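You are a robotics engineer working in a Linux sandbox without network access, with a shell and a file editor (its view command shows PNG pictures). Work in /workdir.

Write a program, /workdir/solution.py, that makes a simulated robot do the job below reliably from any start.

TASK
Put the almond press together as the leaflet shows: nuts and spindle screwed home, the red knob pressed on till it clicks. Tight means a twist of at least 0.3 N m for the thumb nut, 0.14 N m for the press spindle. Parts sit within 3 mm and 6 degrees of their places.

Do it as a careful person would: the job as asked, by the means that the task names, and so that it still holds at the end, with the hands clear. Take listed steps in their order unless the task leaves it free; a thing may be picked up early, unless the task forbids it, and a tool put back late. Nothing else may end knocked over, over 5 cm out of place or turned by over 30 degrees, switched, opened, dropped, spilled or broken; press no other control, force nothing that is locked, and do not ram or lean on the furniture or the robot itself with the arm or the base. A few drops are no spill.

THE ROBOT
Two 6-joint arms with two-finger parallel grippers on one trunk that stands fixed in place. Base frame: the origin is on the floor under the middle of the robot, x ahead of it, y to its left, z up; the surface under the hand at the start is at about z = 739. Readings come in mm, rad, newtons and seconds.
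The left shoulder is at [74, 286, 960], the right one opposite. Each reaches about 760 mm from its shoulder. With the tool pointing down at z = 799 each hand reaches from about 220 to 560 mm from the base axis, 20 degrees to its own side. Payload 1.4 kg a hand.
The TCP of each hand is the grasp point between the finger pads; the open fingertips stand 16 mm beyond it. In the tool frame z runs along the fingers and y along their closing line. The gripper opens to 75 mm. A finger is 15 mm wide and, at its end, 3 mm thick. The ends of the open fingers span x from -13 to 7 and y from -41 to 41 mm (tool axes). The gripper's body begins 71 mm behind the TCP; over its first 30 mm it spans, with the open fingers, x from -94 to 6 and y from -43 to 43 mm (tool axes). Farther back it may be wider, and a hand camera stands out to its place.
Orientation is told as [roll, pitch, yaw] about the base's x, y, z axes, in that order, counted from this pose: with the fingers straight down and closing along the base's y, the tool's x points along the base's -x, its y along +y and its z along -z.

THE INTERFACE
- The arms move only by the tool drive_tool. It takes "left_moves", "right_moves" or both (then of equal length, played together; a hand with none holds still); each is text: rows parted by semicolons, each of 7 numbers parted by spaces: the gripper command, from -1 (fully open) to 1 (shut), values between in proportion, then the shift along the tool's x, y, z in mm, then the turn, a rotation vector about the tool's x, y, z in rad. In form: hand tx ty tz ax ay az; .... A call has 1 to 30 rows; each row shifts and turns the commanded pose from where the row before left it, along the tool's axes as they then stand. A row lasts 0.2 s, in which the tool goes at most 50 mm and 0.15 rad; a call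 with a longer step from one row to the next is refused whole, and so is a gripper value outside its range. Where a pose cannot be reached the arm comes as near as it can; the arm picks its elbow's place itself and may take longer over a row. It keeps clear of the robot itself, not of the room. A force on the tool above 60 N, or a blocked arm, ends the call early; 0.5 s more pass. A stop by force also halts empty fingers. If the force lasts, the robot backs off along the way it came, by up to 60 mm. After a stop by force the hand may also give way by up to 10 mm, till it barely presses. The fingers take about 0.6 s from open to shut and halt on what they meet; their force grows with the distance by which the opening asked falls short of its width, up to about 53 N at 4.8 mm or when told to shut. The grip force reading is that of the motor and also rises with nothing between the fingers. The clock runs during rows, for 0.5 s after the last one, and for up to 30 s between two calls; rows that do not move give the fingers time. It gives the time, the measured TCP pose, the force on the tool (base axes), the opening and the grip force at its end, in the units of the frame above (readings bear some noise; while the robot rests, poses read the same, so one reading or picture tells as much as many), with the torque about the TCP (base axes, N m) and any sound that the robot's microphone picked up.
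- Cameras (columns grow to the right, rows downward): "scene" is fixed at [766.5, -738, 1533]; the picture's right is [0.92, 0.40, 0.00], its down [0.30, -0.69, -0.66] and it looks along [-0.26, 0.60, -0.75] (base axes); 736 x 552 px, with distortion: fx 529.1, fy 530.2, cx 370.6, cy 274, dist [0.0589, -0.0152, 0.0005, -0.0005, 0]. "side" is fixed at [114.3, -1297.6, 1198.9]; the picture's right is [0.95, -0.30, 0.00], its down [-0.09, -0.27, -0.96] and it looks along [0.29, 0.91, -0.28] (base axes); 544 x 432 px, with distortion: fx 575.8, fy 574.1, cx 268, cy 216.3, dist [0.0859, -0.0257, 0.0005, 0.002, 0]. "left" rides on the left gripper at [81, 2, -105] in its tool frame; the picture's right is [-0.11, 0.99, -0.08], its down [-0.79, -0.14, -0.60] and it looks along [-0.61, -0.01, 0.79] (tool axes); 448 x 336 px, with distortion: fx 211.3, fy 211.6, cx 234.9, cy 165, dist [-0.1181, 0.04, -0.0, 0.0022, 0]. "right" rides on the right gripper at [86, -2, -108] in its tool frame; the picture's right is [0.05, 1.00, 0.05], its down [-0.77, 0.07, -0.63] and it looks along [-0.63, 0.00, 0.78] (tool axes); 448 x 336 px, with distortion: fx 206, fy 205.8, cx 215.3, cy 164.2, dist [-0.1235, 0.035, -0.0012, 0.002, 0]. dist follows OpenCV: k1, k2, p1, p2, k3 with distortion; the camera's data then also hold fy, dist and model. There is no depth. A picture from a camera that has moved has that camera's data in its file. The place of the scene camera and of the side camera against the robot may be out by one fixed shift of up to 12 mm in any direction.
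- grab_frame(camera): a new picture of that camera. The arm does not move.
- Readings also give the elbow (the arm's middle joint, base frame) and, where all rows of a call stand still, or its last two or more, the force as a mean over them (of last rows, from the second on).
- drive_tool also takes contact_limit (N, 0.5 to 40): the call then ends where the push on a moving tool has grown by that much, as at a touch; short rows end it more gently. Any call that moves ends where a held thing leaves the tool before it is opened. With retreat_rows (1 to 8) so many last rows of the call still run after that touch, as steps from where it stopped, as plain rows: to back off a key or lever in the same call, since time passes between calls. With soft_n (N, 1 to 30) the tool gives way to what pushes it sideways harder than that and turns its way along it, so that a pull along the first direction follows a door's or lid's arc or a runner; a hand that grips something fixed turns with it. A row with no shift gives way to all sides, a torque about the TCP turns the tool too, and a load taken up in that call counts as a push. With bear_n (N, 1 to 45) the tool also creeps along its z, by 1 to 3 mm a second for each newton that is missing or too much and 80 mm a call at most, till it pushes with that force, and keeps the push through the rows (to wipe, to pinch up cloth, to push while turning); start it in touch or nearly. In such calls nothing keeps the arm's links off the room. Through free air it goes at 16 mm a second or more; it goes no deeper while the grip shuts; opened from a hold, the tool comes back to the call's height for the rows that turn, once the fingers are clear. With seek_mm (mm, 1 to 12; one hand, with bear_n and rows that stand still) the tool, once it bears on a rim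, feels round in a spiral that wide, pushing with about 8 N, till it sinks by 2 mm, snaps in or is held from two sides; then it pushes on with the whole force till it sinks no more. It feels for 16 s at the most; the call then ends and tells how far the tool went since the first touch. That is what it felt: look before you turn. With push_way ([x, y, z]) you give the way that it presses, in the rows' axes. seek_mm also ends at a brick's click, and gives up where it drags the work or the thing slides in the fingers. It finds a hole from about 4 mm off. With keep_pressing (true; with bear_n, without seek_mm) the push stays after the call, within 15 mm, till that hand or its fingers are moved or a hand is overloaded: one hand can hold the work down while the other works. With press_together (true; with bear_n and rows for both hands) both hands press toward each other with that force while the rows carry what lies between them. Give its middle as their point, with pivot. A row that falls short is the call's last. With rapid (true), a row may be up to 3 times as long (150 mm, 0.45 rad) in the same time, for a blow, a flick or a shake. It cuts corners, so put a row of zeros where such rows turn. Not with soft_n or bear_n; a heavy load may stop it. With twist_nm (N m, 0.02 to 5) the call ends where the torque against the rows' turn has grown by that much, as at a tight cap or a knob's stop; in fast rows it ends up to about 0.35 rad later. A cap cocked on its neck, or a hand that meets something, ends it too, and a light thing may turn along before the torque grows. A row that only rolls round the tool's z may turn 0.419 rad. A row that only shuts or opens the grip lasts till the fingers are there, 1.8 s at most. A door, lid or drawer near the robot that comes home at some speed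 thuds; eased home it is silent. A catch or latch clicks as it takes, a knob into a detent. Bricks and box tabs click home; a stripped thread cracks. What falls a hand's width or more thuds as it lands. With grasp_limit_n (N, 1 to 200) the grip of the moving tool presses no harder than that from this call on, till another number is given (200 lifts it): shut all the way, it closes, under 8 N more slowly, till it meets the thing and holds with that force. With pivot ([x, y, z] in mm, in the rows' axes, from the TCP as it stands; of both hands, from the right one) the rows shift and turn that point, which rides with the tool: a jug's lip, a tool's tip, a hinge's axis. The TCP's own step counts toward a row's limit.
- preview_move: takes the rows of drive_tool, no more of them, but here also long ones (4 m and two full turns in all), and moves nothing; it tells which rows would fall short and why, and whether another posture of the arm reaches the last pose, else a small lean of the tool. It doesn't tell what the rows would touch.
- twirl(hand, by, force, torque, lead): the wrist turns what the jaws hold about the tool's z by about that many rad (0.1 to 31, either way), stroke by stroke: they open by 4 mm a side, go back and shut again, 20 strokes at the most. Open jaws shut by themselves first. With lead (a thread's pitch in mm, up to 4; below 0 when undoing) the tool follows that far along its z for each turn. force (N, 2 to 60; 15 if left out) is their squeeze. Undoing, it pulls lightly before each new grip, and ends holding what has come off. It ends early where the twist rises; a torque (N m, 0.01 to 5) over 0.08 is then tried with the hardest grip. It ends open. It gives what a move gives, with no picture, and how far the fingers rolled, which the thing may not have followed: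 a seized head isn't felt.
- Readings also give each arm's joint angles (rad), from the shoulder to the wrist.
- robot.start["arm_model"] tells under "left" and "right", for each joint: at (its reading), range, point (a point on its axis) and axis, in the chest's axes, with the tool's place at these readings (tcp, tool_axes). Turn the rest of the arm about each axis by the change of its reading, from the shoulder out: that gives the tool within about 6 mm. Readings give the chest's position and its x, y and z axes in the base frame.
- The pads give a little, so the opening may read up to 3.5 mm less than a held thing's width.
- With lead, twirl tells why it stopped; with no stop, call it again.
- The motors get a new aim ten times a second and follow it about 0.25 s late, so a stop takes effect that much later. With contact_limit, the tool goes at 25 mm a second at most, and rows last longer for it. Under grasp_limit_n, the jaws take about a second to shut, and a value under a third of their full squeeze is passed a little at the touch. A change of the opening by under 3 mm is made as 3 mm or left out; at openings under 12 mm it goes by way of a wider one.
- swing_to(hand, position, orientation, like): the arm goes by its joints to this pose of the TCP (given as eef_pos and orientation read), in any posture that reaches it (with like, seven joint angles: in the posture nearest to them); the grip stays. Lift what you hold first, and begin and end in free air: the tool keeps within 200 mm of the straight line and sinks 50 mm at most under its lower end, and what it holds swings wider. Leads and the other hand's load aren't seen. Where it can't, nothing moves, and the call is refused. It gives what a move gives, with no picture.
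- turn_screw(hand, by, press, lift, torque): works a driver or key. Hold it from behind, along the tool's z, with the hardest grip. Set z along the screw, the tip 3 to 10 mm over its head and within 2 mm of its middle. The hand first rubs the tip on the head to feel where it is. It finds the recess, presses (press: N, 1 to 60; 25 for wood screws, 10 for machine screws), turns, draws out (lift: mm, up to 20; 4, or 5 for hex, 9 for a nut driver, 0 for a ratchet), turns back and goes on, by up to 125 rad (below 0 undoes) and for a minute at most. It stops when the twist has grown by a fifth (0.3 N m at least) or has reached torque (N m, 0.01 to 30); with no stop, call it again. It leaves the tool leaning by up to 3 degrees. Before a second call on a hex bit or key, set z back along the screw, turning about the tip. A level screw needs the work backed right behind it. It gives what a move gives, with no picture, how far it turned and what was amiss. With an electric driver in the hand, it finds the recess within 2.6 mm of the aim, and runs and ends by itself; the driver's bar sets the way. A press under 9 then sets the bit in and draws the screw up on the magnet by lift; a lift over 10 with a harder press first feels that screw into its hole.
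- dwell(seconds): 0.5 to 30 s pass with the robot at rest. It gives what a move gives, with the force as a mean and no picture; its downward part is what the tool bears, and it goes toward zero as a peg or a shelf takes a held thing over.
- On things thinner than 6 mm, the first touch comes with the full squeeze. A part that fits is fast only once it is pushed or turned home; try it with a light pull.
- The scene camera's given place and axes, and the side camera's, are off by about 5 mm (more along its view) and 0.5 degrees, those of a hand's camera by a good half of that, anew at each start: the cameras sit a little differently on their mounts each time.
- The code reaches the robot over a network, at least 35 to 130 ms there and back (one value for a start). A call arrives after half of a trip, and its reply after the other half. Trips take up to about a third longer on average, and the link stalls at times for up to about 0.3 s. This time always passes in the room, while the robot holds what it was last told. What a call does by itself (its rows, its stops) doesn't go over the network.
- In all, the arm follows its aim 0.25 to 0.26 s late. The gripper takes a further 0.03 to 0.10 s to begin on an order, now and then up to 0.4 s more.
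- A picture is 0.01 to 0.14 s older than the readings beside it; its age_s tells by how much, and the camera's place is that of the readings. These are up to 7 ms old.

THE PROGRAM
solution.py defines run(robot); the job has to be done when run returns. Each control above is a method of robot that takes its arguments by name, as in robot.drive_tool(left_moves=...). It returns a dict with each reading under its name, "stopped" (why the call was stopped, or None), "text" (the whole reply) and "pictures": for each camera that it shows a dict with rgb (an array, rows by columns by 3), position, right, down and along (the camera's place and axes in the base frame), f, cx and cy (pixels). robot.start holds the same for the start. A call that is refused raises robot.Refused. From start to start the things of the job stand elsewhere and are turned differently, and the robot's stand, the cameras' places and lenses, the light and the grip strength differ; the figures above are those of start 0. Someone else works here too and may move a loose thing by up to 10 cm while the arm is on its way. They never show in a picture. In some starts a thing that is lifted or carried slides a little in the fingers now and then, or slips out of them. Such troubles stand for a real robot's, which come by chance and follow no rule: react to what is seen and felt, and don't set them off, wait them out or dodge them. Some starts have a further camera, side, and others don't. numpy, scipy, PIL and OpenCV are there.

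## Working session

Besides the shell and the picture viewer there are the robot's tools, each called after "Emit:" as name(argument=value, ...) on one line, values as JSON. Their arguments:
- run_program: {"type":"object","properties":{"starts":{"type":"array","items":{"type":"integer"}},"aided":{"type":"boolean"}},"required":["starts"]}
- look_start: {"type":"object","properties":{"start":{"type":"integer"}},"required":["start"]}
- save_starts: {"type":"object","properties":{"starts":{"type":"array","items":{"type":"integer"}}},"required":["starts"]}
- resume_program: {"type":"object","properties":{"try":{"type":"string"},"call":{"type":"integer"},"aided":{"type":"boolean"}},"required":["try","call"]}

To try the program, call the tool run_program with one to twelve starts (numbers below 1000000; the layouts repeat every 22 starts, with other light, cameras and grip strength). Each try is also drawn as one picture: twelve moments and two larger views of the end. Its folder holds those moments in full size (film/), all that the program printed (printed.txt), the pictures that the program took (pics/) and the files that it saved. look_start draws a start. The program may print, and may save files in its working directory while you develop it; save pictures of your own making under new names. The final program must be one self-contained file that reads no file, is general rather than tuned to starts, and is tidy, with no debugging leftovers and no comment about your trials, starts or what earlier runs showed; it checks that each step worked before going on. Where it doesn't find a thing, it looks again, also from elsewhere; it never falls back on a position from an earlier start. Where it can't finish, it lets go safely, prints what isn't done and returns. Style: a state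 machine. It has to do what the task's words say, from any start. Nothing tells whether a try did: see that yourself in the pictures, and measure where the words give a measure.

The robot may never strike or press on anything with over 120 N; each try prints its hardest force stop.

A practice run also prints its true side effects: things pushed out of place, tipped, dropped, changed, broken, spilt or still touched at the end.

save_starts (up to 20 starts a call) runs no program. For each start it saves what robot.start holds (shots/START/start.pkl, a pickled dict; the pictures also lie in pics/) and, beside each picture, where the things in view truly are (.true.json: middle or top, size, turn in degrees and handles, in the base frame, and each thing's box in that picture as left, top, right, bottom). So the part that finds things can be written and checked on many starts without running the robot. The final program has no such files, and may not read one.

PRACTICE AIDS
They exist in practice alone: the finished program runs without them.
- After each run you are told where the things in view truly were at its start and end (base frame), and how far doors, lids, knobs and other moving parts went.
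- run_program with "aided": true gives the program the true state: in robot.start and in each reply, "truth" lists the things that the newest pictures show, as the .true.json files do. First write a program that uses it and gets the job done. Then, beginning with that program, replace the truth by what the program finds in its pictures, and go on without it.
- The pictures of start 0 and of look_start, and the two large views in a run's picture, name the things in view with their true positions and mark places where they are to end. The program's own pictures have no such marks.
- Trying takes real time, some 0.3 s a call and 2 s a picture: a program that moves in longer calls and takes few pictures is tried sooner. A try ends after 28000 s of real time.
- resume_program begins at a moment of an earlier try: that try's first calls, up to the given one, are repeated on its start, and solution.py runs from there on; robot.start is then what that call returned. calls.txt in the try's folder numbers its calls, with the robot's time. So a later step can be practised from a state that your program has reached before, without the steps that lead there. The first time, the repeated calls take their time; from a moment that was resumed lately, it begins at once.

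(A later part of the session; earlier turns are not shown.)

```bash
cd /workdir && grep "pull\|measure base [0-9.]* base\|TROUBLE\|Error\|shove\|centre\|glance_round.*true\|< dip\|== fit" runs/031*/dev.log | sed -E 's/ +/ /g; s/ lean.*tilt/ tilt/; s/\[ /[/g; s/ M \[.*//' | cut -c1-200 | head -90
```

```text
 156 350 pull [-3. 0.2 -7.6] tcp [470.5 150.2 820.1] ahead of goal [11. -2.2 -0.5 -0.7 -2.5 -0. ] F [14.7 -4.1 -0.3]
 157 350 < measure base 0.80 base at [460. 152. 732.] tilt 0 yaw 85.0/85
 158 352 pull [-5.1 0.4 -7.9] tcp [467.9 149.5 819.8] ahead of goal [13.2 -2.9 -0.9 -0.8 -2.7 -0.2] F [19.5 -3.5 -0.1]
 159 352 < measure base 0.78 base at [459. 153. 732.] tilt 0 yaw 85.0/85
 160 354 pull [-8.6 0.5 -7.9] tcp [454.7 152. 822.9] ahead of goal [11. -1.8 2.2 -0.8 -2.9 0.3] F [18.9 -2.4 -1.3]
 161 354 < measure base 0.62 base at [449. 161. 732.] tilt 3 yaw 85.0/86
 162 357 pull [-11.9 -0.1 -7.9] tcp [434.3 152. 837.6] ahead of goal [21.4 -7.2 16.9 -1.4 -5.3 -0.3] F [21.6 -2.5 3.5]
 163 357 < measure base 0.20 base at [428. 161. 732.] tilt 14 yaw 85.0/86
 183 410 pull [-3. 0. -5.7] tcp [471.6 159. 820.8] ahead of goal [10.2 -0.7 0.7 -0.3 -2.8 0.2] F [8.1 0.2 3.6]
 184 410 < measure base 0.82 base at [460. 159. 732.] tilt 0 yaw 90.0/90
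 185 412 pull [-5.1 0. -6.1] tcp [470.2 158.1 820.8] ahead of goal [13.8 -1.2 0.6 -0.4 -3.1 0. ] F [17. -1.6 2.7]
 186 412 < measure base 0.81 base at [460. 159. 732.] tilt 0 yaw 90.0/90
 187 414 pull [-8.8 0.1 -6.1] tcp [463.8 157.1 820.9] ahead of goal [17.1 -2.2 0.7 -0.6 -4.1 -0.5] F [20. -2.1 -0.3]
 188 414 < measure base 0.63 base at [456. 161. 732.] tilt 1 yaw 89.0/90
 189 416 pull [-13.5 -0.1 -6.3] tcp [447. 154.7 830.5] ahead of goal [24.1 -5.7 10.4 -1. -6. -1.5] F [20.2 -0.6 4.8]
 190 416 < measure base 0.29 base at [440. 159. 732.] tilt 8 yaw 88.0/90
 202 438 pull [-3. 0.1 -8.2] tcp [461.9 155.3 819.4] ahead of goal [9. -1.5 -1.4 -0.3 -1.8 -0.3] F [16.7 -2.5 0. ]
 203 438 < measure base 0.73 base at [454. 157. 732.] tilt 0 yaw 88.0/89
 204 440 pull [-4.9 0.2 -8.4] tcp [456.9 156. 818.5] ahead of goal [9.9 -1. -2.3 -0.2 -1.8 -0.2] F [18.7 -2.7 -1.2]
 205 440 < measure base 0.72 base at [452. 159. 732.] tilt 1 yaw 88.0/89
 206 442 pull [-7.9 0.1 -8.4] tcp [446.6 154.9 824.6] ahead of goal [11.4 -4.1 3.8 -0.5 -2.7 -0.7] F [18.5 -3.1 -1.6]
 207 442 < measure base 0.37 base at [441. 158. 732.] tilt 5 yaw 88.0/89
 209 445 > recover TROUBLE the left arm stopped: out of reach
 230 496 pull [-2.9 -0.6 -6.7] tcp [466.8 181.4 820.6] ahead of goal [9.8 2.1 0. -0.2 -2.6 0.3] F [13.1 -0.1 2.8]
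 231 496 < measure base 0.80 base at [456. 181. 732.] tilt 0 yaw 92.0/92
 232 498 pull [-5.1 -1. -7. ] tcp [464.3 179.9 820.7] ahead of goal [12.6 1.9 0.1 -0.3 -3.1 0. ] F [14.3 1.2 0. ]
 233 498 < measure base 0.80 base at [455. 182. 732.] tilt 0 yaw 92.0/92
 234 500 pull [-8.4 -1.7 -7.1] tcp [453.8 186.1 819.3] ahead of goal [12.5 9.8 -1.3 -0. -3. 4.2] F [17. 4.6 0.1]
 235 500 < measure base 0.77 base at [447. 187. 732.] tilt 0 yaw 97.0/97
 236 503 pull [-12.3 -3.5 -7.1] tcp [431.5 175.6 827.1] ahead of goal [17.4 1.2 6.4 -0.4 -4.3 0.1] F [22. 3.1 1.3]
 237 503 < measure base 0.37 base at [424. 177. 732.] tilt 6 yaw 93.0/97
 238 505 pull [-17.5 -4. -7.2] tcp [411.4 178.1 834.3] ahead of goal [20.4 11.7 13.7 0.2 -5.4 4.5] F [21.8 9.4 7.7]
 239 505 < measure base 0.22 base at [404. 179. 732.] tilt 11 yaw 97.0/97
 261 556 == fit cup (ck 261) cpu 26
 281 592 < dip off [-1.2 0.3] h -0.9 F [-8.2 1.9 2.4]
 299 627 == fit strainer (ck 299) cpu 29
 318 658 < dip off [3.1 -0.8] h 8.6 F [-2.3 0.4 2.2]
 336 693 == fit pan (ck 336) cpu 31
 358 736 < dip off [1.9 -0.6] h 1.1 F [-1.8 1. 1.9]
 363 740 < shove short [-0.3 0.3] h 0.5
 363 740 < centre true/est pan [-1.2 -0.7]/[-0.3 -0.2]
 370 744 < glance_round true/est pan [-1. 0.3]/[-0.2 0.1]
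 379 769 == fit sieve (ck 379) cpu 36
 399 804 < dip off [1. 0.1] h 4.8 F [-1.5 1. 1.4]
 407 814 < shove short [0.2 0.2] h 1.9
 407 814 < centre true/est pan [-1.2 -0.7]/[-0.4 0.2] sieve [-0.2 0.5]/[-0.2 0.2]
 414 818 < glance_round true/est pan [-1.2 -0.7]/[-0.4 0.2] sieve [-0.2 0.5]/[-0.1 0.4]
 423 844 == fit basket (ck 423) cpu 40
 447 887 < dip off [0.1 0. ] h 0.8 F [-3.4 1.2 0. ]
 451 888 < centre true/est pan [-0.2 -0.9]/[-0. -0.2] sieve [0.6 -0.6]/[1.1 1. ] basket [-1.5 -1.3]/[-0.5 -0.2]
 458 894 < glance_round true/est pan [-0.2 -0.9]/[0. -0.2] sieve [0.8 0.4]/[1.3 0.8] basket [-0.5 -1.5]/[0.4 -0.2]
 467 919 == fit ram (ck 467) cpu 44
 484 949 < dip off [-0.7 0.9] h 47.7 F [-6. 1.2 -0.7]
 488 954 < centre true/est pan [-0.2 -0.9]/[-0.2 -0.2] sieve [0.8 0.4]/[0.9 0.4] basket [0.6 -0.6]/[0.4 0.9] ram [0.5 -1.6]/[0.5 -0.5]
 495 959 < glance_round true/est pan [-0.2 -0.9]/[-0.2 -0.3] sieve [0.8 0.4]/[0.9 0.4] basket [0.6 -0.6]/[0.3 0.9] ram [0.5 -1.6]/[0. -1.2]
 517 1028 == fit cap (ck 517) cpu 50
 532 1052 < dip off [0. 0.1] h -0.3 F [-3.3 0.7 0.5]
```

```bash
cd /workdir && ls && wc -l src/*.py && ls dev ck | head -80
```

```text
cache
ck
dev
pics
runs
shots
solution.py
src
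start0
v
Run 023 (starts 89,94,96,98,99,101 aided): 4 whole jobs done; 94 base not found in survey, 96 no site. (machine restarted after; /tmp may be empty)
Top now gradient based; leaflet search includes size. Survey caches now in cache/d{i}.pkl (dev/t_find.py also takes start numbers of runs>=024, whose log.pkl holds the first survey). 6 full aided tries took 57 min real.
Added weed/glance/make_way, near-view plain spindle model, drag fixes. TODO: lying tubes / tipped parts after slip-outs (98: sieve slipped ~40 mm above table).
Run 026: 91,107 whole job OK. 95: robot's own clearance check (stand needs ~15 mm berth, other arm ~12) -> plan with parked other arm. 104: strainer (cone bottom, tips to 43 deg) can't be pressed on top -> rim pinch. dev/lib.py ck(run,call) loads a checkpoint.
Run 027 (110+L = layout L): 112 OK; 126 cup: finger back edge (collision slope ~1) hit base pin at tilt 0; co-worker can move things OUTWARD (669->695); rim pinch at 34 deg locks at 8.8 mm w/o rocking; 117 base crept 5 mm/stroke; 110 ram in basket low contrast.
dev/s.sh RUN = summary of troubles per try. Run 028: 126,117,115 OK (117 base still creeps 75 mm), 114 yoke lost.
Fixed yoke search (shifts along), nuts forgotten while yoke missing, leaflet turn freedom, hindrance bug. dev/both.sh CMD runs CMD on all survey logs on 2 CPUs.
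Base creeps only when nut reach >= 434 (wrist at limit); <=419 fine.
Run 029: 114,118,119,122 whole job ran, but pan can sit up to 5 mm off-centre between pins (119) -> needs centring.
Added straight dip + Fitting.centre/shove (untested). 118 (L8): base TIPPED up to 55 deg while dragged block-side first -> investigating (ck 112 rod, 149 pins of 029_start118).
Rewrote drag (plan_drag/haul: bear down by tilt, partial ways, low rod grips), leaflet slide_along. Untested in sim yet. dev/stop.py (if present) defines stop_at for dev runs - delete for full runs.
   101 src/00_head.py
   137 src/10_solids.py
    47 src/15_shapes.py
   188 src/20_picture.py
    98 src/30_belief.py
    58 src/35_kinematics.py
   279 src/40_arm.py
   210 src/50_world.py
   113 src/55_routes.py
   293 src/60_finding.py
   113 src/65_looking.py
   140 src/70_gripping.py
   247 src/75_handling.py
   162 src/80_arranging.py
    86 src/82_raking.py
   112 src/85_fastening.py
   186 src/90_job.py
  2570 total
ck:
1002.9_368_-182_796_237_-423_1055.pkl
1021.7_315_254_978_262_70_1064.pkl
1027.5_337_-252_808_258_-437_1065.pkl
1027.5_352_-116_789_237_-421_1051.pkl
104.8_295_166_823_274_-387_1056.pkl
1045.4_384_132_929_238_50_990.pkl
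1057.5_398_182_925_384_45_984.pkl
1064.2_420_227_990_321_62_1051.pkl
1068.6_254_433_1058_590_-62_866.pkl
108.3_367_633_806_262_-387_1052.pkl
110.0_292_572_799_256_-433_1059.pkl
1103.2_308_215_1162_386_53_936.pkl
1132.7_573_-0_883_234_-425_1058.pkl
1166.2_391_208_946_263_18_1097.pkl
1183.1_412_316_980_260_-389_1057.pkl
119.1_312_-86_827_274_-387_1056.pkl
1202.5_399_-78_798_260_-389_1057.pkl
1202.8_495_-146_792_240_-422_1056.pkl
123.9_287_320_801_262_-388_1052.pkl
1237.8_394_167_987_325_6_1085.pkl
1243.9_392_139_964_299_-37_1045.pkl
1278.5_406_9_787_238_-422_1056.pkl
129.2_294_300_1060_279_-302_1050.pkl
130.6_413_235_831_256_-434_1059.pkl
1309.9_321_251_979_278_-390_1054.pkl
1314.9_384_57_986_360_-116_1034.pkl
1328.2_341_-212_794_278_-390_1054.pkl
1358.7_438_171_980_326_56_1017.pkl
1370.0_421_225_981_258_-434_1059.pkl
138.5_431_528_802_261_-387_1052.pkl
1395.0_392_-104_802_258_-434_1059.pkl
1427.5_386_79_985_267_-16_1105.pkl
147.2_424_637_826_256_-434_1059.pkl
1478.2_390_169_979_260_-390_1058.pkl
151.5_413_151_793_239_-423_1052.pkl
1522.3_247_438_1058_624_-231_902.pkl
1580.2_247_438_1058_521_-261_886.pkl
1580.5_378_56_980_237_-423_1055.pkl
1600.5_272_539_786_237_-423_1055.pkl
1601.7_247_438_1058_714_-166_773.pkl
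1607.6_247_438_1058_714_-168_805.pkl
162.2_232_417_1052_343_175_863.pkl
1627.8_247_438_1058_542_-318_879.pkl
1643.9_394_207_983_297_-13_1067.pkl
1649.1_247_438_1058_713_-164_807.pkl
1664.5_247_438_1058_374_-133_808.pkl
168.2_317_674_798_239_-423_1052.pkl
1686.8_385_78_985_266_-436_1061.pkl
1690.5_247_438_1058_303_-160_1021.pkl
1698.7_442_173_969_276_-389_1053.pkl
1707.2_251_438_1057_697_-102_825.pkl
1708.9_251_438_1057_697_-102_825.pkl
1709.0_247_438_1058_374_-130_797.pkl
1726.1_231_422_1057_480_-290_797.pkl
1729.5_251_438_1057_579_-350_925.pkl
1748.3_282_404_1075_406_235_1009.pkl
1752.7_252_438_1057_690_-109_816.pkl
1758.8_252_438_1057_690_-111_851.pkl
1767.0_288_360_1043_376_212_1014.pkl
1778.5_252_438_1057_598_-330_966.pkl
1803.4_252_438_1057_636_-119_780.pkl
1809.5_252_438_1057_631_-120_808.pkl
181.7_348_250_862_261_-387_1052.pkl
1827.7_252_438_1057_521_13_949.pkl
185.5_348_163_860_256_-434_1059.pkl
1857.1_252_438_1057_512_4_957.pkl
1886.4_252_438_1057_592_-382_966.pkl
1887.7_400_242_1000_261_-388_1057.pkl
1903.8_335_491_795_261_-388_1057.pkl
1906.1_252_438_1057_651_-127_811.pkl
1910.0_252_438_1057_631_-252_811.pkl
1911.9_391_209_982_238_-421_1055.pkl
1916.1_252_438_1057_633_-252_847.pkl
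1917.2_379_212_992_277_-389_1058.pkl
1927.9_319_491_786_238_-421_1055.pkl
193.9_666_270_803_272_-390_1056.pkl
1932.9_252_438_1057_534_-145_944.pkl
1936.2_404_240_1017_368_99_1092.pkl
1938.8_233_422_1054_566_-232_795.pkl
```

```bash
cd /workdir && cat src/80_arranging.py
```

```text
# ---------------------------------------------------------------- making room and bringing things within reach

FINISHED_PRESS = [*SHAPES["base"][:2], Round(MESH, 49, BLOCK_Z, 135, at=(0, AXIS_Y)),
                  box(GREEN, (-94, 94), (AXIS_Y - 16, AXIS_Y + 16), (BLOCK_Z, ROD_Z)),
                  Round(STEEL, 14, ROD_Z, 265, at=(0, AXIS_Y))]
THREADS = np.array([(0, AXIS_Y, 0), (-ROD_X, AXIS_Y, 0), (ROD_X, AXIS_Y, 0)])
BASE_CORNERS = np.array([(x, y, 0) for x in (-95, 95) for y in (-95, 95)])
ELBOW_ROOM = np.vstack([BASE_CORNERS, [(x, -168, 0) for x in (-15, 15)]])  # with the hand that brings the cup


def site_margins(world, sites):
    """By how many mm the base, at each of some poses, has its threads under an upright hand, stands on the table,
    and keeps off the robot's stand."""
    threads, corners, room = (apply(sites, world.size * points) for points in (THREADS, BASE_CORNERS, ELBOW_ROOM))
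    reach = np.array([arm.reach(threads) for arm in world.arms.values()])
    turnable = np.minimum([395, 430, 430] - reach, reach - 200).max(0)
    return np.array([turnable.min(-1), world.top.inside(corners).min(-1) + 48, room[..., 0].min(-1) - 175])


def off_line(points, a, b):
    """Level distance of points from the line between two others."""
    points, way = (points - a)[..., :2], (b - a)[:2]
    return norm(points - np.clip(points @ way / (way @ way), 0, 1)[..., None] * way)


def lane_gaps(base, sites, points):
    """How near the base comes to some points, by stage of its straight way and by site."""
    places = apply(inv(base.T), points)[:, :2]
    ways = np.linspace(0, 1, 12)[:, None, None] * apply(inv(base.T), sites[:, :3, 3])[:, :2]
    return abs(places - ways[:, :, None]).max(-1) - 95 * base.scale.value[0]


def choose_site(world):
    """Where the base is best drawn to, and the parts that are in its way."""
    base = world.the("base")
    if any(tube.seat for tube in world.all("tube")) or (world.the("cup").seat and site_margins(world, base.T).min() > -25):
        return base.T, []
    spots = CELLS[::3, ::3].reshape(-1, 2)
    sites = pose(base.T[:3, :3], np.column_stack([spots, np.full(len(spots), base.at[2])]))
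    sites = np.concatenate([some[site_margins(world, some).min(0) > least] for some, least in ((base.T[None], 0), (sites, 15))])
    threads, ways = apply(sites, THREADS), norm(sites[:, :3, 3] - base.at)
    far_reach = np.max([arm.reach(threads[:, 0]) for arm in world.arms.values()], axis=0)
    costs, in_way = 0.003 * ways + 3.0 * (ways > 0) + 0.012 * np.maximum(far_reach - 440, 0), {}
    costs += np.maximum([60, 48, 35] - site_margins(world, sites).T, 0) @ [0.025, 0.05, 0.03]
    for thing in world.known():
        if thing.kind not in ("base", "tube") and not thing.seat:
            skin = thing.body().skin()
            gaps = lane_gaps(base, sites, skin).min(-1)
            blocks = (gaps < np.minimum(gaps[0] - 1, 22)).any(0)
            if thing.kind in HOLDS:
                arm = min(world.arms.values(), key=lambda arm: arm.reach(skin).min())
                under_arm = off_line(threads, SHOULDER[arm.side], thing.at).min(-1) < np.where(ways > 0, 105, 85)
                costs += blocks + 0.5 * np.clip(1 - gaps[-1] / 70, 0, 1) + 6 * under_arm * (arm.reach(skin).min() > 660)
                in_way[thing] = blocks
            else:
                costs += 30 * blocks + 2 * np.clip(1 - gaps[-1] / 90, 0, 1)
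    if not len(costs) or costs.min() > 30:
        raise Trouble("there is no place for the base within reach")
    return sites[costs.argmin()], [thing for thing, blocks in in_way.items() if blocks[costs.argmin()]]


def free_places(world, thing, site, count):
    """Poses for a thing on the table, with room about them and off the base's way to its site; and their drawbacks."""
    base, cells = world.the("base"), CELLS[:140:2, ::2]
    points = np.column_stack([cells.reshape(-1, 2), np.full(cells[..., 0].size, world.level + 8)])
    room = np.min([lane_gaps(base, site[None], points).min((0, 1)) - 10, world.top.inside(points) + 20, points[:, 0] - 160,
                   *(other.body().distance(points) for other in world.known() if other is not thing)], axis=0)
    reach = np.min([arm.reach(points) for arm in world.arms.values()], axis=0)
    spots = world.rng.permutation(points[(room > 35) & (abs(reach - 380) < 130)])[:12 * count]
    places = pose(rz(world.rng.uniform(0, 2 * PI, len(spots))), spots - 8 * UP) @ resting(thing)
    index = np.rint((apply(places, thing.body(np.eye(4)).skin())[..., :2] - cells[0, 0]) / (2 * CELL)).astype(int)
    gaps = room[np.ravel_multi_index(index.T, cells.shape[:2], mode="clip")].min(0)
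    order = np.argsort(-np.minimum(gaps, 45), kind="stable")[:count]
    order = order[gaps[order] > 15]
    return places[order], 20 / np.minimum(gaps[order], 80) + 0.0005 * norm(spots[order] - thing.at)


def spare_places(arm):
    """Poses at which the held thing may be got rid of."""
    return free_places(arm.world, arm.held, arm.world.the("base").T, 300)[0]


def resting(thing):
    return SPINDLE_LYING if thing.kind == "spindle" else np.eye(4)


def plan_relay(world, ways, site, seat=None):
    """A plan to take a thing, and a pose to set it down at from which it can go on to its seat. None if there is none."""
    thing = ways.thing
    places, drawbacks = free_places(world, thing, site, 30 if len(ways.turns) > 1 else 40 if thing.kind == "pan" else 400)
    if not len(places):
        return None
    there = ways.efforts(places[:, None] @ ways.turns, 35, [Body(FINISHED_PRESS, site, world.size)]).min(2)
    bringing = (ways.taking.min(1)[:, None] + there).min((0, 2))
    onward = (there + (ways.fitting(seat)[:, None] if seat else 0)).min((0, 2))
    best = (bringing + np.minimum(onward, 30 + 0.01 * norm(places[:, :3, 3] - site[:3, 3])) + drawbacks).argmin()
    plan = ways.plan(there[:, best])
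    return plan and (plan, places[best])


def handles(world):
    """Grips on the base's pins and rods: the tool's pose in its frame, the width held, and how readily it tips and veers."""
    size = world.size
    for toward, tilt in () if world.the("cup").seat else itertools.product((-PI / 2, PI / 2), TILTS):
        yield grip_pose(size * np.array([0, -18.9, BLOCK_Z + 0.7]), toward, tilt), 34.2, 0.0
    for rod, toward, tilt, height in itertools.product(THREADS[1:], ALL_ROUND, TILTS, (6, 25, 45, 65, 85)):
        yield grip_pose(size * (rod + (BLOCK_Z + height) * UP), toward, tilt), 7.6, 2.5 + 0.06 * height


def plan_drag(world, site):
    """The arm, the grip, its width, the room above it and the pose that the base gets to: its site or one on the way."""
    base, plans = world.the("base"), []
    poses, widths, drawbacks = (np.array(column) for column in zip(*handles(world)))
    way = gap(base.T, site)
    for arm, width in itertools.product(world.arms.values(), set(widths)):
        rise, some = 30 if width > 20 else 70, poses[widths == width]
        taking = drawbacks[widths == width] + effort(Space(arm, alone=True), base.T @ some, rise, width + 18)
        for share in (share for share in (1, 0.75, 0.55, 0.35) if share == 1 or share * norm(way) > 50):
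            end = nudge(base.T, share * way)
            costs = taking + effort(Space(arm, but=[base], extra=[base.body(end)], alone=True), end @ some, rise, width + 18)
            plans.append((costs.min() + (share < 1) + 2 * (1 - share), arm, some[costs.argmin()], width, rise, end))
    cost, *plan = min(plans, key=lambda plan: plan[0])
    if cost == np.inf:
        raise Trouble("neither hand can take hold of the base")
    return plan


def haul(arm, grip, end):
    """Slides the gripped base along, pulling the harder the more it lags and bearing down so that it does not tip."""
    world, base, pull = arm.world, arm.world.the("base"), 3.0
    for length in (15, 20, 30, *[50] * 9):
        way = gap(base.T, end) * [1, 1, 0, 0, 0, 1]
        if norm(way[:3]) < 7:
            break
        step, before = np.array([*way[:3] * min(1, length / norm(way[:3])), 0, 0, np.clip(way[5], -0.15, 0.15)]), arm.T
        bear = 3 + 8 * max(-arm.T[:3, 2] @ unit(step[:3]), 0)
        arm.follow(arm.line(nudge(base.T, step) @ grip, 30.0), wrench=np.array([*pull * unit(step[:3]) - bear * UP, 0, 0, 0]))
        moved = gap(before, arm.T) * [1, 1, 0, 0, 0, 0]
        pull = np.clip(pull + 0.2 * (step - moved)[:3] @ unit(step[:3]), 0, 20)
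        base.correct(moved)
        base.loosen(base.play(arm.T[:3, 3], flat(2, 0.15)))
        if 0 < measure(world, ["scene"], [base])[base] < 0.33:
            break
    arm.relax()


def drag(world, site):
    """Draws the base over the table toward its site."""
    base = world.the("base")
    arm, grip, width, rise, end = plan_drag(world, site)
    make_way(arm)
    arm.asked = WIDE_OPEN
    travel(arm, arm.solve(shift(z=rise) @ base.T @ grip))
    if still_there(world, arm.side, base):
        arm.asked = width + 18
        grasp(arm, base.T @ grip, rise - 8, width * world.size, HARDEST)
        haul(arm, grip, end)
        arm.open(width + 18)
        withdraw(arm, rise)
        if still_there(world, arm.side, base):
            return
    search(world, base)
```

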